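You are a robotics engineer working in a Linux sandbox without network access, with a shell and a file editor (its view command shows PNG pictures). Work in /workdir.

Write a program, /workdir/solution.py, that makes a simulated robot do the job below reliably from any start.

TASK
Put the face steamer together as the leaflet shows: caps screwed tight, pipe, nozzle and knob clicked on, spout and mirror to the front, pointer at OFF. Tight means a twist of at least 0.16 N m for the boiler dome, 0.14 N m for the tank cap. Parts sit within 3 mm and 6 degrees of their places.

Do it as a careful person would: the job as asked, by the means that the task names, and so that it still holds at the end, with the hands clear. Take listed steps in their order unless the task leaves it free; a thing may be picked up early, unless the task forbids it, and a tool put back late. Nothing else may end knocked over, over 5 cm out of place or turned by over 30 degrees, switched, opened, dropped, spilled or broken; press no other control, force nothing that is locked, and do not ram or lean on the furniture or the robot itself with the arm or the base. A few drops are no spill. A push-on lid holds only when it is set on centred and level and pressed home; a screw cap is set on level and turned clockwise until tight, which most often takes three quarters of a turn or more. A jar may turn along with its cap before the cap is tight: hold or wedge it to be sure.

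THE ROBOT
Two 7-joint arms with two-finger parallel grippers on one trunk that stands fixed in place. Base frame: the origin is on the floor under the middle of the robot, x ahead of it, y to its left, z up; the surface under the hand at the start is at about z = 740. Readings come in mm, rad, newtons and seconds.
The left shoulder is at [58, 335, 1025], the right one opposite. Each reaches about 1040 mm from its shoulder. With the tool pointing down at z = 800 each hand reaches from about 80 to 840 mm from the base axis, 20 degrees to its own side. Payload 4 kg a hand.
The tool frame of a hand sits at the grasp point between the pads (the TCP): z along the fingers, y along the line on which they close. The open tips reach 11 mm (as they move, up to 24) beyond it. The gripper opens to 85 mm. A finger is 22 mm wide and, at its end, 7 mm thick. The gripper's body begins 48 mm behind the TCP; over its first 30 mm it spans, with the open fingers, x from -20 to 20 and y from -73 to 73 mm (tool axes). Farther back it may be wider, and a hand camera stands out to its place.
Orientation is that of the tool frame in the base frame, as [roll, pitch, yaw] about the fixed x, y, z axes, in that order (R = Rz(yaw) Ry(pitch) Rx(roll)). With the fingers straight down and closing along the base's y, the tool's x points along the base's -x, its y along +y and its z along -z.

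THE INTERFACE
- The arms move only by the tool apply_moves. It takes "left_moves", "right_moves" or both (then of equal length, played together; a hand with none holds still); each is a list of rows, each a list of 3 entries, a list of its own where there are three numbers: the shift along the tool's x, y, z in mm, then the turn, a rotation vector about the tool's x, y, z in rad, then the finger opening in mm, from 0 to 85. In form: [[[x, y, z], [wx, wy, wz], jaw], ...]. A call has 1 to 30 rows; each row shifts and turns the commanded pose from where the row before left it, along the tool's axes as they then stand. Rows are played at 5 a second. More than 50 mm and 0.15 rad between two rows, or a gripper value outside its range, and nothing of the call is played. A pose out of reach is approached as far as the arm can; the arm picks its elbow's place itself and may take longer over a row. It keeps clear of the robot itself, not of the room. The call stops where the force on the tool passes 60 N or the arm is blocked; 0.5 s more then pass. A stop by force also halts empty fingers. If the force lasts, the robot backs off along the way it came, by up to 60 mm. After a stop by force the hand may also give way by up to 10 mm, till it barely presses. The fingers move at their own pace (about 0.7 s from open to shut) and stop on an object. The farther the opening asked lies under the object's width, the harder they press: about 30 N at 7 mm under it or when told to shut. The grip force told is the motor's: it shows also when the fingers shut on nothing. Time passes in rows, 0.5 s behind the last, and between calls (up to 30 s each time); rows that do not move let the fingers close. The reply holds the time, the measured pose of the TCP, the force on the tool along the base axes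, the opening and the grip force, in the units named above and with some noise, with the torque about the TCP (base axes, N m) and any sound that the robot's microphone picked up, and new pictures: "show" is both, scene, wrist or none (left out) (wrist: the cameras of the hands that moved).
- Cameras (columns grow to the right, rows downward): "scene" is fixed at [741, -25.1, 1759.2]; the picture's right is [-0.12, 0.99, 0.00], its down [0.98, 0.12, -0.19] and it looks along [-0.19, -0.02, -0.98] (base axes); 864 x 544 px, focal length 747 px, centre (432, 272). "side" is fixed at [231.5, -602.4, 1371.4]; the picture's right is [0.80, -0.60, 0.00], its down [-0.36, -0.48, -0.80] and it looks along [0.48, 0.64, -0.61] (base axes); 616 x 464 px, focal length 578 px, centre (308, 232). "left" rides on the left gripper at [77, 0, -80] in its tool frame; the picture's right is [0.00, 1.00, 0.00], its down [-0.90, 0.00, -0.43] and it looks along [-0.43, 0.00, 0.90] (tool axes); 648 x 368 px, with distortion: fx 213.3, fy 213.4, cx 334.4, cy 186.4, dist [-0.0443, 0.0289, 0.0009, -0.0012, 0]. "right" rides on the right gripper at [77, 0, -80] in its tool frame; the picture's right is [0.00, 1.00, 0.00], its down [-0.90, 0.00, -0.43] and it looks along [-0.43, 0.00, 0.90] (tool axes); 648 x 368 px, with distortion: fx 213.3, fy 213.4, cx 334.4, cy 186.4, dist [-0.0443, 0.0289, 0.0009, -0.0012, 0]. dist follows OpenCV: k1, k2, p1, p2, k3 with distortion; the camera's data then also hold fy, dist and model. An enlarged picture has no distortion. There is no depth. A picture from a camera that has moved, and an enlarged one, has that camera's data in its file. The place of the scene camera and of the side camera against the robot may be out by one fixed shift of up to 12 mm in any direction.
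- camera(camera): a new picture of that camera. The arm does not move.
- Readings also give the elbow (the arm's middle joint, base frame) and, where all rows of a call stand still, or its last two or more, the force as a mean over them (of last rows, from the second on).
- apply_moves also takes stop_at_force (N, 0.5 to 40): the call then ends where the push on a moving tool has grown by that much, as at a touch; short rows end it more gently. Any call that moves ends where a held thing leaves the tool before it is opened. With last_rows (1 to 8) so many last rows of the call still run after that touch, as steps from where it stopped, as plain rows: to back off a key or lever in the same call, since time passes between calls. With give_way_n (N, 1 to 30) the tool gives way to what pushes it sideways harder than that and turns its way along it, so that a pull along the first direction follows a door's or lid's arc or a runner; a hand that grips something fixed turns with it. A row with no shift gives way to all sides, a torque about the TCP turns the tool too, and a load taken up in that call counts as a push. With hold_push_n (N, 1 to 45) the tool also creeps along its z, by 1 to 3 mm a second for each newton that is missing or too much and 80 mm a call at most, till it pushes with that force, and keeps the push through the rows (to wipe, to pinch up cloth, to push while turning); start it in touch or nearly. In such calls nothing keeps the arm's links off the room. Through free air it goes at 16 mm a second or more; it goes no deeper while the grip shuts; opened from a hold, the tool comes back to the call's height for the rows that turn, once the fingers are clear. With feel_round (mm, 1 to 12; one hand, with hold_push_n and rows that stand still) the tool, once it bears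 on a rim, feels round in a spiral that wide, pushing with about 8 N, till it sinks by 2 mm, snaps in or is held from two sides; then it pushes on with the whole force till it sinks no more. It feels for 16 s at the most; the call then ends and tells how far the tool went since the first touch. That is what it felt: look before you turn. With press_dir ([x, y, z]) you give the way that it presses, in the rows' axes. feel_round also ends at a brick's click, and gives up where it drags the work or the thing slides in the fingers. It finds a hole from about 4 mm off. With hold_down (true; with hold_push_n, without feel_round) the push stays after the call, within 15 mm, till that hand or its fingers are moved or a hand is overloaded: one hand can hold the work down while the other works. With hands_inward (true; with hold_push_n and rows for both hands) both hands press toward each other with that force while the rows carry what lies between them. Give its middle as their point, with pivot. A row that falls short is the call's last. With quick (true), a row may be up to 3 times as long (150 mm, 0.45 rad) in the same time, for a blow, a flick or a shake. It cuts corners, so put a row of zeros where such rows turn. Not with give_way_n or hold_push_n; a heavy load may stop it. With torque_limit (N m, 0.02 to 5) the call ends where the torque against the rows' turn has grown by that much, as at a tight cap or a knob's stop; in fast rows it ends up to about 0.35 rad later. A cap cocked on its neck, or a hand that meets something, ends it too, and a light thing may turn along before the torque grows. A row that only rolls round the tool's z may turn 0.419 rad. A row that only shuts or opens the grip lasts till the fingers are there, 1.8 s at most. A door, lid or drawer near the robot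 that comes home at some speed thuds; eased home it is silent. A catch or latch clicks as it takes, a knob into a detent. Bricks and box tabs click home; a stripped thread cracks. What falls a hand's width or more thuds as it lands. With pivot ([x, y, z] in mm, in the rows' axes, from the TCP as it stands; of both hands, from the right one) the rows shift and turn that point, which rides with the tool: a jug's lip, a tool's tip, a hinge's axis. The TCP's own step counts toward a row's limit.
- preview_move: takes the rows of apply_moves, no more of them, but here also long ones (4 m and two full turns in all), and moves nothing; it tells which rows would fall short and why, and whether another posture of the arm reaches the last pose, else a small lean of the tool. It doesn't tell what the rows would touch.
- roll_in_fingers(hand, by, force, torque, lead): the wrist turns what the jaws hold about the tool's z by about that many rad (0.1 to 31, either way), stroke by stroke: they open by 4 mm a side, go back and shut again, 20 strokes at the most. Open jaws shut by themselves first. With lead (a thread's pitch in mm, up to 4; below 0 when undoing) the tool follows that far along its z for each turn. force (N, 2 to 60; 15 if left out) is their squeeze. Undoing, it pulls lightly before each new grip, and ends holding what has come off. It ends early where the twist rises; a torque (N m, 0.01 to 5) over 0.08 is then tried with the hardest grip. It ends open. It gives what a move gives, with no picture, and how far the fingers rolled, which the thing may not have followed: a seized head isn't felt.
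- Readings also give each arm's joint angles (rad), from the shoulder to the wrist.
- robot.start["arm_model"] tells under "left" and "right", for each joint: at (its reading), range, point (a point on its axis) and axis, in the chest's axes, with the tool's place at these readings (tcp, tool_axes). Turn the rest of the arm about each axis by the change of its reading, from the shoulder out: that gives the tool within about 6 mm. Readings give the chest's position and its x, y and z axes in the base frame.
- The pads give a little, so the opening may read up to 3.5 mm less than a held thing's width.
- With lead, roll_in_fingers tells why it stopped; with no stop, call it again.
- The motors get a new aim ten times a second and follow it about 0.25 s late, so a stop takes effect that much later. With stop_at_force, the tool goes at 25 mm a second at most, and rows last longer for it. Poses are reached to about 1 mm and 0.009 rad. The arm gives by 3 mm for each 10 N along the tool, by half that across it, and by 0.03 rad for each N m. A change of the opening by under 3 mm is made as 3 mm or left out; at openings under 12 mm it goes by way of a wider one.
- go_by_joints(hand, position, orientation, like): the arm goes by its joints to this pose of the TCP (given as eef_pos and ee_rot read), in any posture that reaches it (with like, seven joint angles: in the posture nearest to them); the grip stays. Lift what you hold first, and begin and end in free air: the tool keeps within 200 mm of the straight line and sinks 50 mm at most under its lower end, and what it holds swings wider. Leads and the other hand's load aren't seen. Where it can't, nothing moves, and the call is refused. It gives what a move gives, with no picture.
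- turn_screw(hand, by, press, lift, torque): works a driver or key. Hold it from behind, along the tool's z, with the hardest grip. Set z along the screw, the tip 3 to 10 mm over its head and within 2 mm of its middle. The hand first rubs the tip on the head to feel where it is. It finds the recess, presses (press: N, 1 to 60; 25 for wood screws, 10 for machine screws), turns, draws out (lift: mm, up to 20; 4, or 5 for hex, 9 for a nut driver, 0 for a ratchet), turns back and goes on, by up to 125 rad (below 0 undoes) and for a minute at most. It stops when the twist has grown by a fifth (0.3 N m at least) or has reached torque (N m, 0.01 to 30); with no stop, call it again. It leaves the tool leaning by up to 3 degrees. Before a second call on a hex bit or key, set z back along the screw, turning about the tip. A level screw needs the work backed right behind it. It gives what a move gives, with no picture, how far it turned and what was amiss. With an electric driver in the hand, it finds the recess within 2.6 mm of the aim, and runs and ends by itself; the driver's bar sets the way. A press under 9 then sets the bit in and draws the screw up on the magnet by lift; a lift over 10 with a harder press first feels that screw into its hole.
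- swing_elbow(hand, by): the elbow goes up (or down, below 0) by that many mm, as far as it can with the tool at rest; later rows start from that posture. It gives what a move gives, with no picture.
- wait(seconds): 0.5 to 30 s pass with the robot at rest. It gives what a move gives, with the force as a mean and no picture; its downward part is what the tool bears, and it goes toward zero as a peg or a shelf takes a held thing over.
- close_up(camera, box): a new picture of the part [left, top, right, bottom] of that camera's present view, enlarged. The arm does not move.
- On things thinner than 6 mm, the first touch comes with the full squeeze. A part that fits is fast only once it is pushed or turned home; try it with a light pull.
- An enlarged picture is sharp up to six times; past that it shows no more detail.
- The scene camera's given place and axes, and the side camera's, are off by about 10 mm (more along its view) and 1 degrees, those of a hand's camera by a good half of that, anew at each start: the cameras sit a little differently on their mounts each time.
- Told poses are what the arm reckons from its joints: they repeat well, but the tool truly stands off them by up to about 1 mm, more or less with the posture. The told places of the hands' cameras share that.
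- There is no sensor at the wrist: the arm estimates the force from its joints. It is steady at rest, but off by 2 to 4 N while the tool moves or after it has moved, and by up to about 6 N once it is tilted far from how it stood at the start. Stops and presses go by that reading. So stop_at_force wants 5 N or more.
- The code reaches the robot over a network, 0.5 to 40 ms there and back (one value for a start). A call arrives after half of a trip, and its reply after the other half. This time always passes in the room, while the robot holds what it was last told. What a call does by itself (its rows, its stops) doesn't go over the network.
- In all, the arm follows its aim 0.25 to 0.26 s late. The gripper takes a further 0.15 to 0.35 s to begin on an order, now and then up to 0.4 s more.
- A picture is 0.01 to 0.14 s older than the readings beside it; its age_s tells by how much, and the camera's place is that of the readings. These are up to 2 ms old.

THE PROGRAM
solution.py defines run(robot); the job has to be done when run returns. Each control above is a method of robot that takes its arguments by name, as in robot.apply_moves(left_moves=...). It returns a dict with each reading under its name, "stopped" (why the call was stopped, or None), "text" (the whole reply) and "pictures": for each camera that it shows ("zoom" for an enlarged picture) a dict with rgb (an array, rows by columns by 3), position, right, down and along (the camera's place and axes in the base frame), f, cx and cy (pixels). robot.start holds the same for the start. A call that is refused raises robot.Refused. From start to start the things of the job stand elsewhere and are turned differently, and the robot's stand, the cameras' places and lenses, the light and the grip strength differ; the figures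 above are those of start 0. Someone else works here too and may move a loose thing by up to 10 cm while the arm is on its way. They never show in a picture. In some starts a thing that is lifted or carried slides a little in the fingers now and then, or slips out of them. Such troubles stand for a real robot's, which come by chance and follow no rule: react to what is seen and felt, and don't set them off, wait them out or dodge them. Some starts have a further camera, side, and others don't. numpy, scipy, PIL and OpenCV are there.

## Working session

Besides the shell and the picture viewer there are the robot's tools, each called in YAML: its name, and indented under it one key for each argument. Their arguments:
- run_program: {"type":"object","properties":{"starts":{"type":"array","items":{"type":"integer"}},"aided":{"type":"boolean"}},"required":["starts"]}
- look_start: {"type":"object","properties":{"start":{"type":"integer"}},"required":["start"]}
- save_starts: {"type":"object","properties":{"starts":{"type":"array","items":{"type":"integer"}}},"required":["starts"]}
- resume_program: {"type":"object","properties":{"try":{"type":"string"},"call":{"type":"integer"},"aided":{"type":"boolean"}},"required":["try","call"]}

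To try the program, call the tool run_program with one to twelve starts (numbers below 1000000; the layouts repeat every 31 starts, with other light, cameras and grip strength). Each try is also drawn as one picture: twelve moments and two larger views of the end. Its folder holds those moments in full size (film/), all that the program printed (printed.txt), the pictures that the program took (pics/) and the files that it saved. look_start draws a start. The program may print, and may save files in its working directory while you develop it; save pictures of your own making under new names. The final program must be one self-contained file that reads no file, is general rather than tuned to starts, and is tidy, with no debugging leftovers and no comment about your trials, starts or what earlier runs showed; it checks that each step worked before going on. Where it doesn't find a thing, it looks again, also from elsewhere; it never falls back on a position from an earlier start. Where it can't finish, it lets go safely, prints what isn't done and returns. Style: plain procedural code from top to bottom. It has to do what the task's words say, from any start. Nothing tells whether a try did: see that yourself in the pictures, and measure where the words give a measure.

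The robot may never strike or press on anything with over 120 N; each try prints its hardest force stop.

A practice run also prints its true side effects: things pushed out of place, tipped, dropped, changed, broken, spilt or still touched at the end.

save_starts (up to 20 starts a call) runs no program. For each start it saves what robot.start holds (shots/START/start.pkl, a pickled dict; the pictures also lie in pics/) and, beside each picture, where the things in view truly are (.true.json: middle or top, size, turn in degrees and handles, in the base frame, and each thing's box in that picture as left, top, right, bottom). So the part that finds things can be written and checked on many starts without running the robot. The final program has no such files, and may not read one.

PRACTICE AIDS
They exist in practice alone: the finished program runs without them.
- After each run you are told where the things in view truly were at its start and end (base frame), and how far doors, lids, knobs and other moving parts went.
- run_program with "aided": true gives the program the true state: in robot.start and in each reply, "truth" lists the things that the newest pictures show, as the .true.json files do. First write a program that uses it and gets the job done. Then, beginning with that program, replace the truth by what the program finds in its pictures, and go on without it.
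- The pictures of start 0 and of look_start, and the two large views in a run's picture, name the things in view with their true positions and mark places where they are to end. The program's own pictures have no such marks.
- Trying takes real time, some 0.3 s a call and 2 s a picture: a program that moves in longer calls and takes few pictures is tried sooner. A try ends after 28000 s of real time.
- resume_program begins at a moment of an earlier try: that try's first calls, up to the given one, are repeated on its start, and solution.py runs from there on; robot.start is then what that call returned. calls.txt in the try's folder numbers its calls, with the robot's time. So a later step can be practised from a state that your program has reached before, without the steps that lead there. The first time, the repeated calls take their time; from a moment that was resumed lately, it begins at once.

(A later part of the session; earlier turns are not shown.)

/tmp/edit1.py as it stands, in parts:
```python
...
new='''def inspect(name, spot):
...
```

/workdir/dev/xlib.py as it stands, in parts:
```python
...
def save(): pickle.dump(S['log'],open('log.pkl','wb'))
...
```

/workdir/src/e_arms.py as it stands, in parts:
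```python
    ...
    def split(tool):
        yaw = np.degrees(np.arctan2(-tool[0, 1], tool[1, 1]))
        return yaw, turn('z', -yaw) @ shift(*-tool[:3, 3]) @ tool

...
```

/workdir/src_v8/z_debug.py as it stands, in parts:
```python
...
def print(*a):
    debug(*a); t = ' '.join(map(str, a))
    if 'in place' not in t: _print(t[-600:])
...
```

View /workdir/runs/031_start29/film.png

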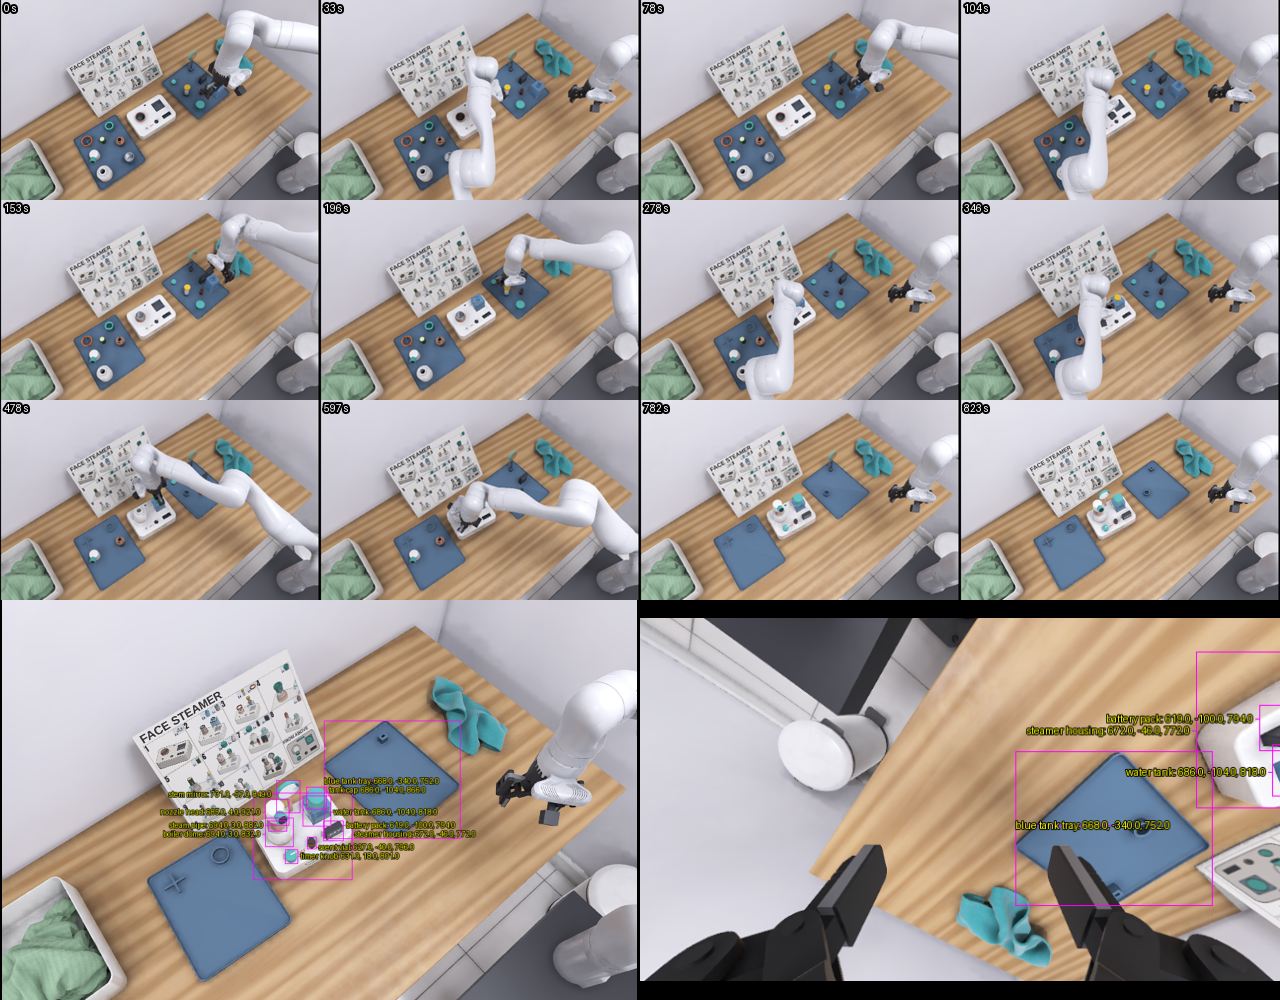

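```bash
cd /workdir; ls runs/031_start25/pics | head -30 | tr '\n' ' '; echo; ls runs/031_start25/pics | wc -l; ls runs/031_start29/pics | grep scene; ls runs/031_start25/pics | grep scene; sed -n 28,52p runs/031_start25/calls.txt | tr '\n' ';'; echo; sed -n 46,72p runs/031_start29/calls.txt | tr '\n' ';'
```

```text
000_left.json 000_left.png 000_right.json 000_right.png 000_scene.json 000_scene.png 000_side.json 000_side.png 006_scene.json 006_scene.png 009_zoom.json 009_zoom.png 011_zoom.json 011_zoom.png 014_zoom.json 014_zoom.png 016_zoom.json 016_zoom.png 019_zoom.json 019_zoom.png 020_zoom.json 020_zoom.png 022_zoom.json 022_zoom.png 026_zoom.json 026_zoom.png 029_zoom.json 029_zoom.png 031_zoom.json 031_zoom.png 
198
000_scene.json
000_scene.png
006_scene.json
006_scene.png
072_scene.json
072_scene.png
000_scene.json
000_scene.png
006_scene.json
006_scene.png
045_scene.json
045_scene.png
28 77.3 s close_up;29 84.9 s apply_moves;30 88.8 s apply_moves;31 88.8 s close_up;32 89.0 s close_up;33 93.2 s apply_moves;34 93.2 s camera;35 97.3 s apply_moves;36 97.3 s close_up;37 101.4 s apply_moves;38 101.4 s close_up;39 105.5 s apply_moves;40 105.5 s close_up;41 118.1 s apply_moves;42 118.1 s close_up;43 121.5 s apply_moves;44 121.5 s close_up;45 123.0 s apply_moves;46 124.7 s apply_moves;47 126.5 s apply_moves;48 127.8 s apply_moves;49 131.4 s apply_moves;50 131.4 s close_up;51 133.1 s apply_moves;52 133.1 s close_up;
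46 107.0 s apply_moves;47 110.1 s apply_moves;48 111.0 s apply_moves;49 112.3 s apply_moves;50 112.3 s close_up;51 118.9 s apply_moves;52 122.5 s apply_moves;53 122.5 s close_up;54 122.7 s close_up;55 126.6 s apply_moves;56 126.6 s camera;57 130.5 s apply_moves;58 130.5 s close_up;59 134.6 s apply_moves;60 134.6 s close_up;61 138.6 s apply_moves;62 138.6 s close_up;63 152.7 s apply_moves;64 152.7 s close_up;65 155.8 s apply_moves;66 155.8 s close_up;67 157.3 s apply_moves;68 160.0 s apply_moves;69 161.8 s apply_moves;70 163.1 s apply_moves;71 167.3 s apply_moves;72 167.3 s close_up;
```

```bash
cd /workdir; python3 - <<'EOF'
from PIL import Image
import glob
def crop(p): return Image.open(p).convert('RGB').crop((130,60,760,400))
ims=[crop(p) for p in ('runs/031_start25/pics/006_scene.png','runs/031_start25/pics/045_scene.png','runs/031_start29/pics/006_scene.png','runs/031_start29/pics/072_scene.png')]
W=Image.new('RGB',(1260,680))
for k,i in enumerate(ims): W.paste(i,(630*(k%2),340*(k//2)))
W.save('dev/t1.png')
# last close-up of each try
W=Image.new('RGB',(4*400,3*330))
for k,d in enumerate(sorted(glob.glob('runs/031_start*'))):
    i=Image.open(sorted(glob.glob(d+'/pics/*_zoom.png'))[-1]).convert('RGB'); i.thumbnail((400,330)); W.paste(i,(400*(k%4),330*(k//4)))
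W.save('dev/t2.png')
EOF
```

```text
(no output)
```

View /workdir/dev/t1.png

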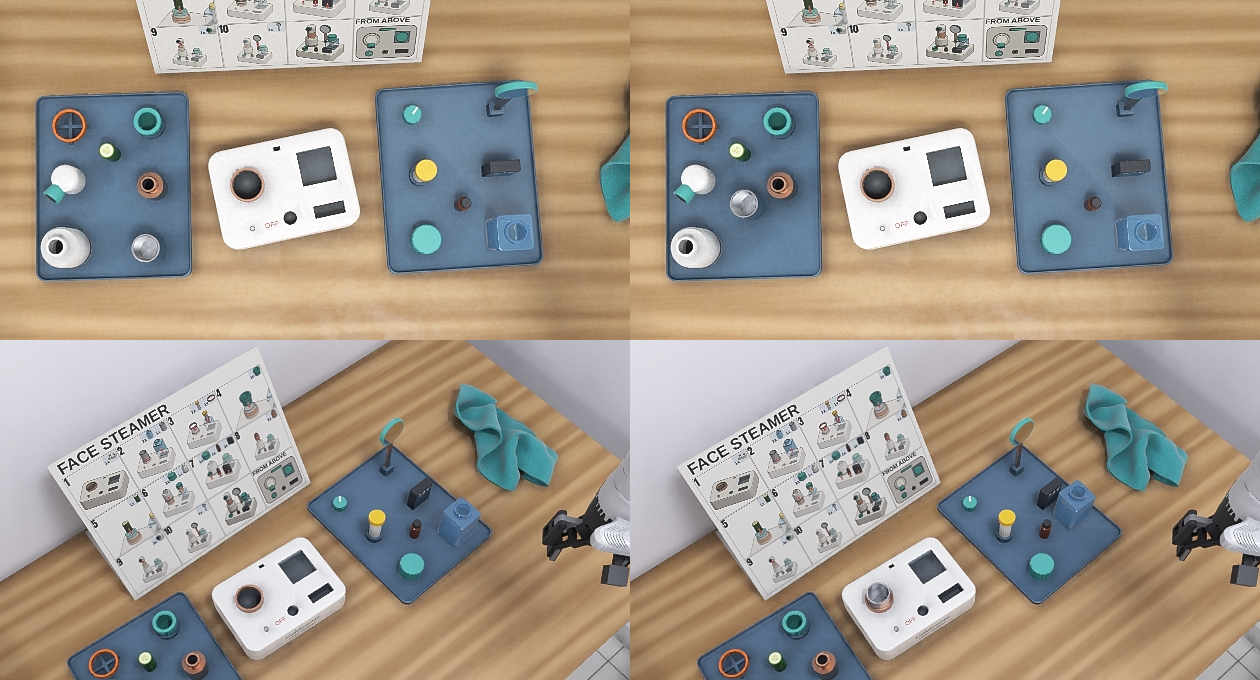

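View /workdir/dev/t2.png

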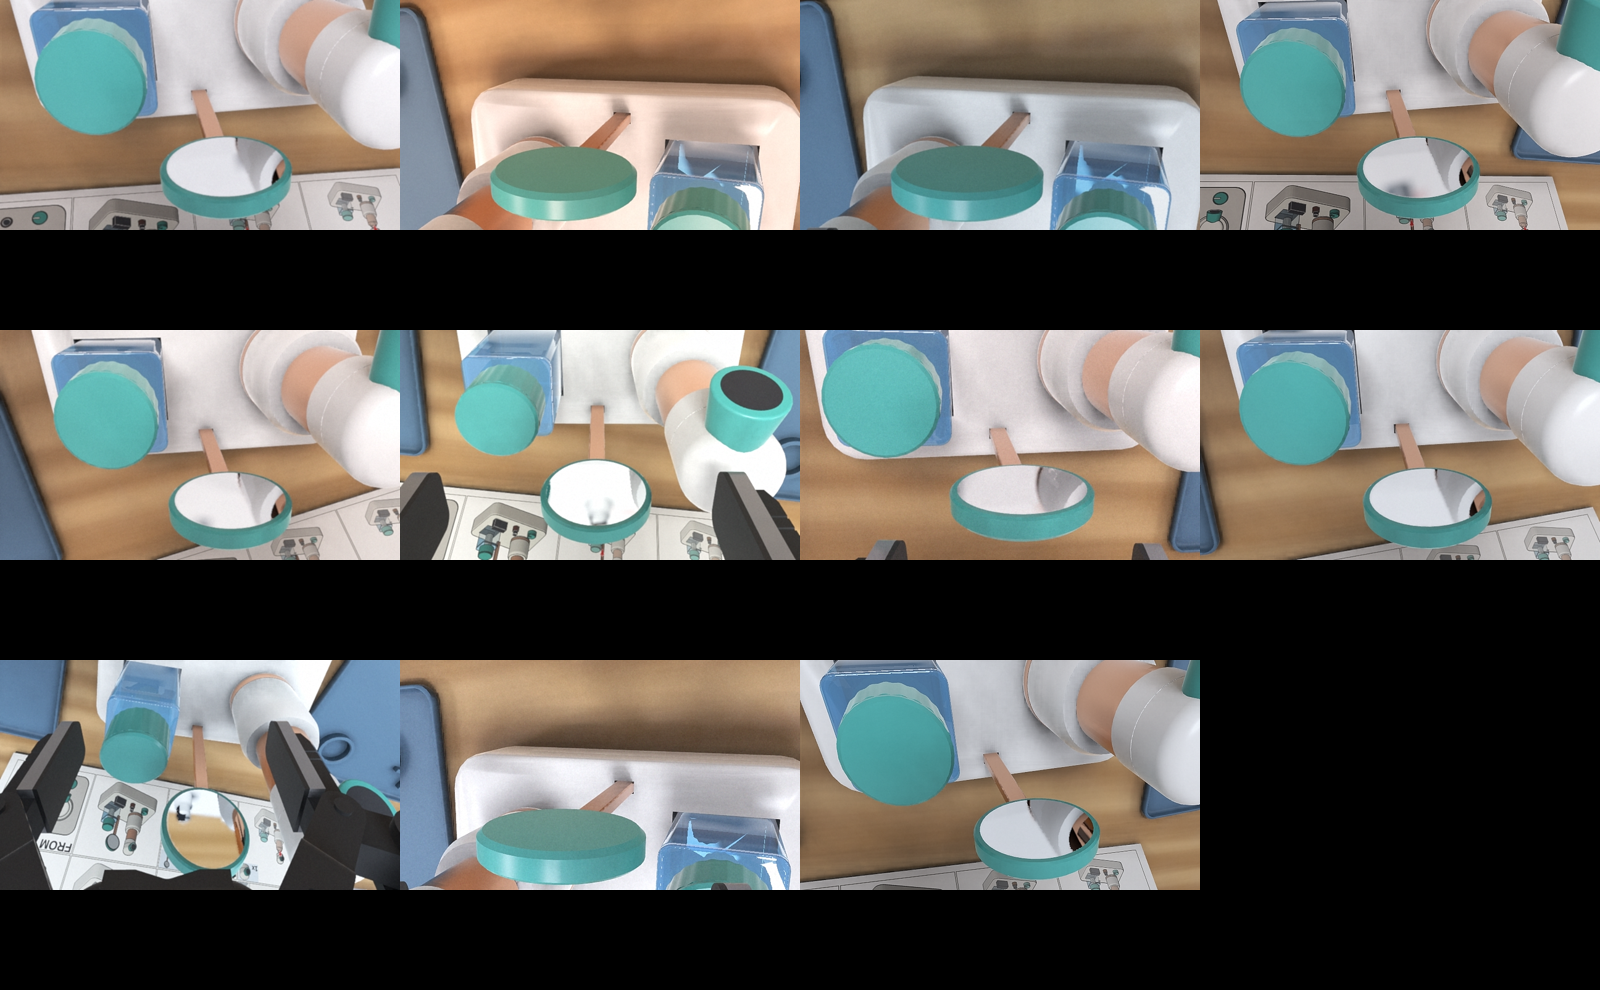

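```bash
cd /workdir; tail -75 runs/031_start29/calls.txt | tr '\n' ';'; ls runs/031_start29/film; python3 - <<'EOF'
from PIL import Image, ImageDraw
import glob
fs=sorted(glob.glob('runs/031_start29/pics/*_zoom.png'))[-30:]
W=Image.new('RGB',(6*260,5*190))
for k,f in enumerate(fs):
    i=Image.open(f).convert('RGB'); i.thumbnail((260,190)); ImageDraw.Draw(i).text((3,3),f.split('/')[-1][:3],fill=(255,0,0)); W.paste(i,(260*(k%6),190*(k//6)))
W.save('dev/t3.png')
EOF
```

```text
403 705.4 s close_up;404 706.8 s apply_moves;405 706.8 s close_up;406 708.1 s apply_moves;407 708.8 s apply_moves;408 709.5 s apply_moves;409 711.6 s apply_moves;410 712.7 s apply_moves;411 714.2 s apply_moves;412 715.7 s apply_moves;413 717.2 s apply_moves;414 721.3 s apply_moves;415 722.0 s apply_moves;416 723.1 s apply_moves;417 724.0 s apply_moves;418 725.1 s apply_moves;419 725.1 s close_up;420 726.9 s apply_moves;421 731.4 s apply_moves;422 732.3 s apply_moves;423 733.6 s apply_moves;424 734.5 s apply_moves;425 735.6 s apply_moves;426 735.6 s close_up;427 742.0 s apply_moves;428 742.1 s close_up;429 745.0 s apply_moves;430 745.0 s close_up;431 746.4 s apply_moves;432 749.1 s apply_moves;433 750.4 s apply_moves;434 751.7 s apply_moves;435 755.9 s apply_moves;436 755.9 s close_up;437 757.4 s apply_moves;438 757.4 s close_up;439 758.7 s apply_moves;440 759.4 s apply_moves;441 760.1 s apply_moves;442 761.8 s apply_moves;443 761.8 s close_up;444 763.5 s apply_moves;445 765.0 s apply_moves;446 766.5 s apply_moves;447 768.0 s apply_moves;448 771.7 s apply_moves;449 772.4 s apply_moves;450 773.1 s apply_moves;451 774.0 s apply_moves;452 775.5 s apply_moves;453 775.5 s close_up;454 782.1 s apply_moves;455 788.2 s apply_moves;456 788.2 s close_up;457 791.0 s apply_moves;458 791.0 s close_up;459 792.5 s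 apply_moves;460 795.8 s apply_moves;461 797.0 s apply_moves;462 798.4 s apply_moves;463 802.9 s apply_moves;464 802.9 s close_up;465 804.5 s apply_moves;466 804.5 s close_up;467 805.8 s apply_moves;468 806.5 s apply_moves;469 807.2 s apply_moves;470 809.3 s apply_moves;471 810.2 s apply_moves;472 811.9 s apply_moves;473 813.4 s apply_moves;474 814.5 s apply_moves;475 816.2 s apply_moves;476 816.2 s close_up;477 823.3 s apply_moves;00_0s.png
01_33s.png
02_78s.png
03_104s.png
04_153s.png
05_196s.png
06_278s.png
07_346s.png
08_478s.png
09_597s.png
10_782s.png
11_823s.png
```

View /workdir/dev/t3.png

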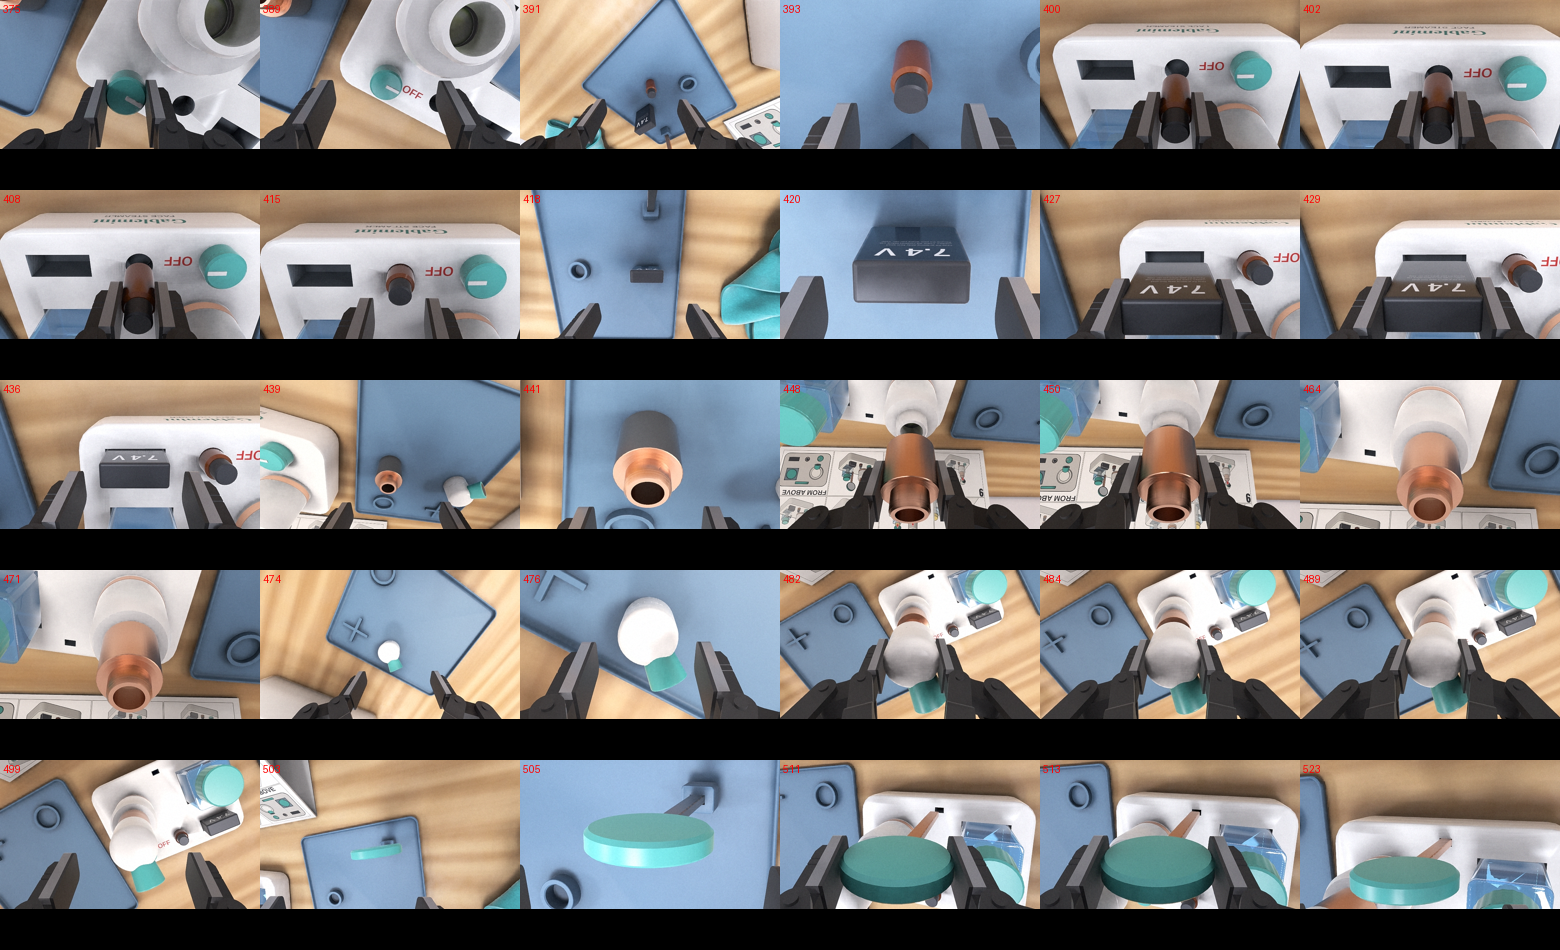

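```bash
cd /workdir; python3 - <<'EOF'
from PIL import Image
a,b=[Image.open('runs/031_start29/film/'+n).convert('RGB') for n in ('10_782s.png','11_823s.png')]
W=Image.new('RGB',(a.width*2,a.height)); W.paste(a,(0,0)); W.paste(b,(a.width,0)); W.save('dev/t1.png'); print(a.size)
EOF
cmp solution.py runs/031_start30/solution.py && echo identical; grep -c "" solution.py; grep -n -i "debug\|truth\|open(\|sleep\|pickle" solution.py; tail -32 solution.py
```

```text
(640, 400)
identical
1695
        else:
            if holding(arm):
                arm.failed.append(seat_of(plan) @ plan.grasp)
            set_down(plan, plan.source)
    raise Unfinished(f'the {name} could not be fitted')


def prepare():
    """Find the housing, the trays and the parts, and calibrate the hands' cameras."""
    for arm in job.arms:
        unwind(arm)
    seen_from_above = find_housing_and_trays()
    for arm in job.arms:
        calibrate(arm)
        survey(np.argmin([gap(tray, shift(*arm.shoulder)) for tray in job.trays]))
    job.scene.pose = job.housing @ inverse(seen_from_above) @ job.scene.pose
    paint_out_parts()
    find_parts('mirror')


def run(robot):
    vars(job).update(robot=robot, readings=dict(robot.start), housing=None, trays=[], loose={}, fitted={},
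                     traces={}, missing=[], alarms=[], snapped=False)
    job.arms = [make_arm('left', 1), make_arm('right', -1)]
    try:
        prepare()
        for name in PARTS:
            assemble(name)
    except Unfinished as reason:
        print(f'Stopped: {reason}. Not fitted:', ', '.join(name for name in PARTS if name not in job.fitted))
    for arm in job.arms:
        park(arm)
```

View /workdir/dev/t1.png

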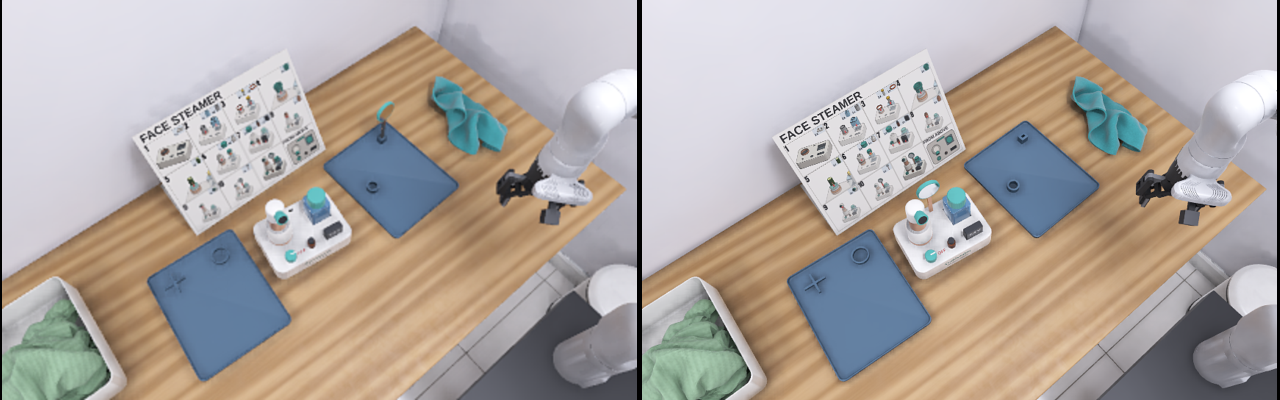

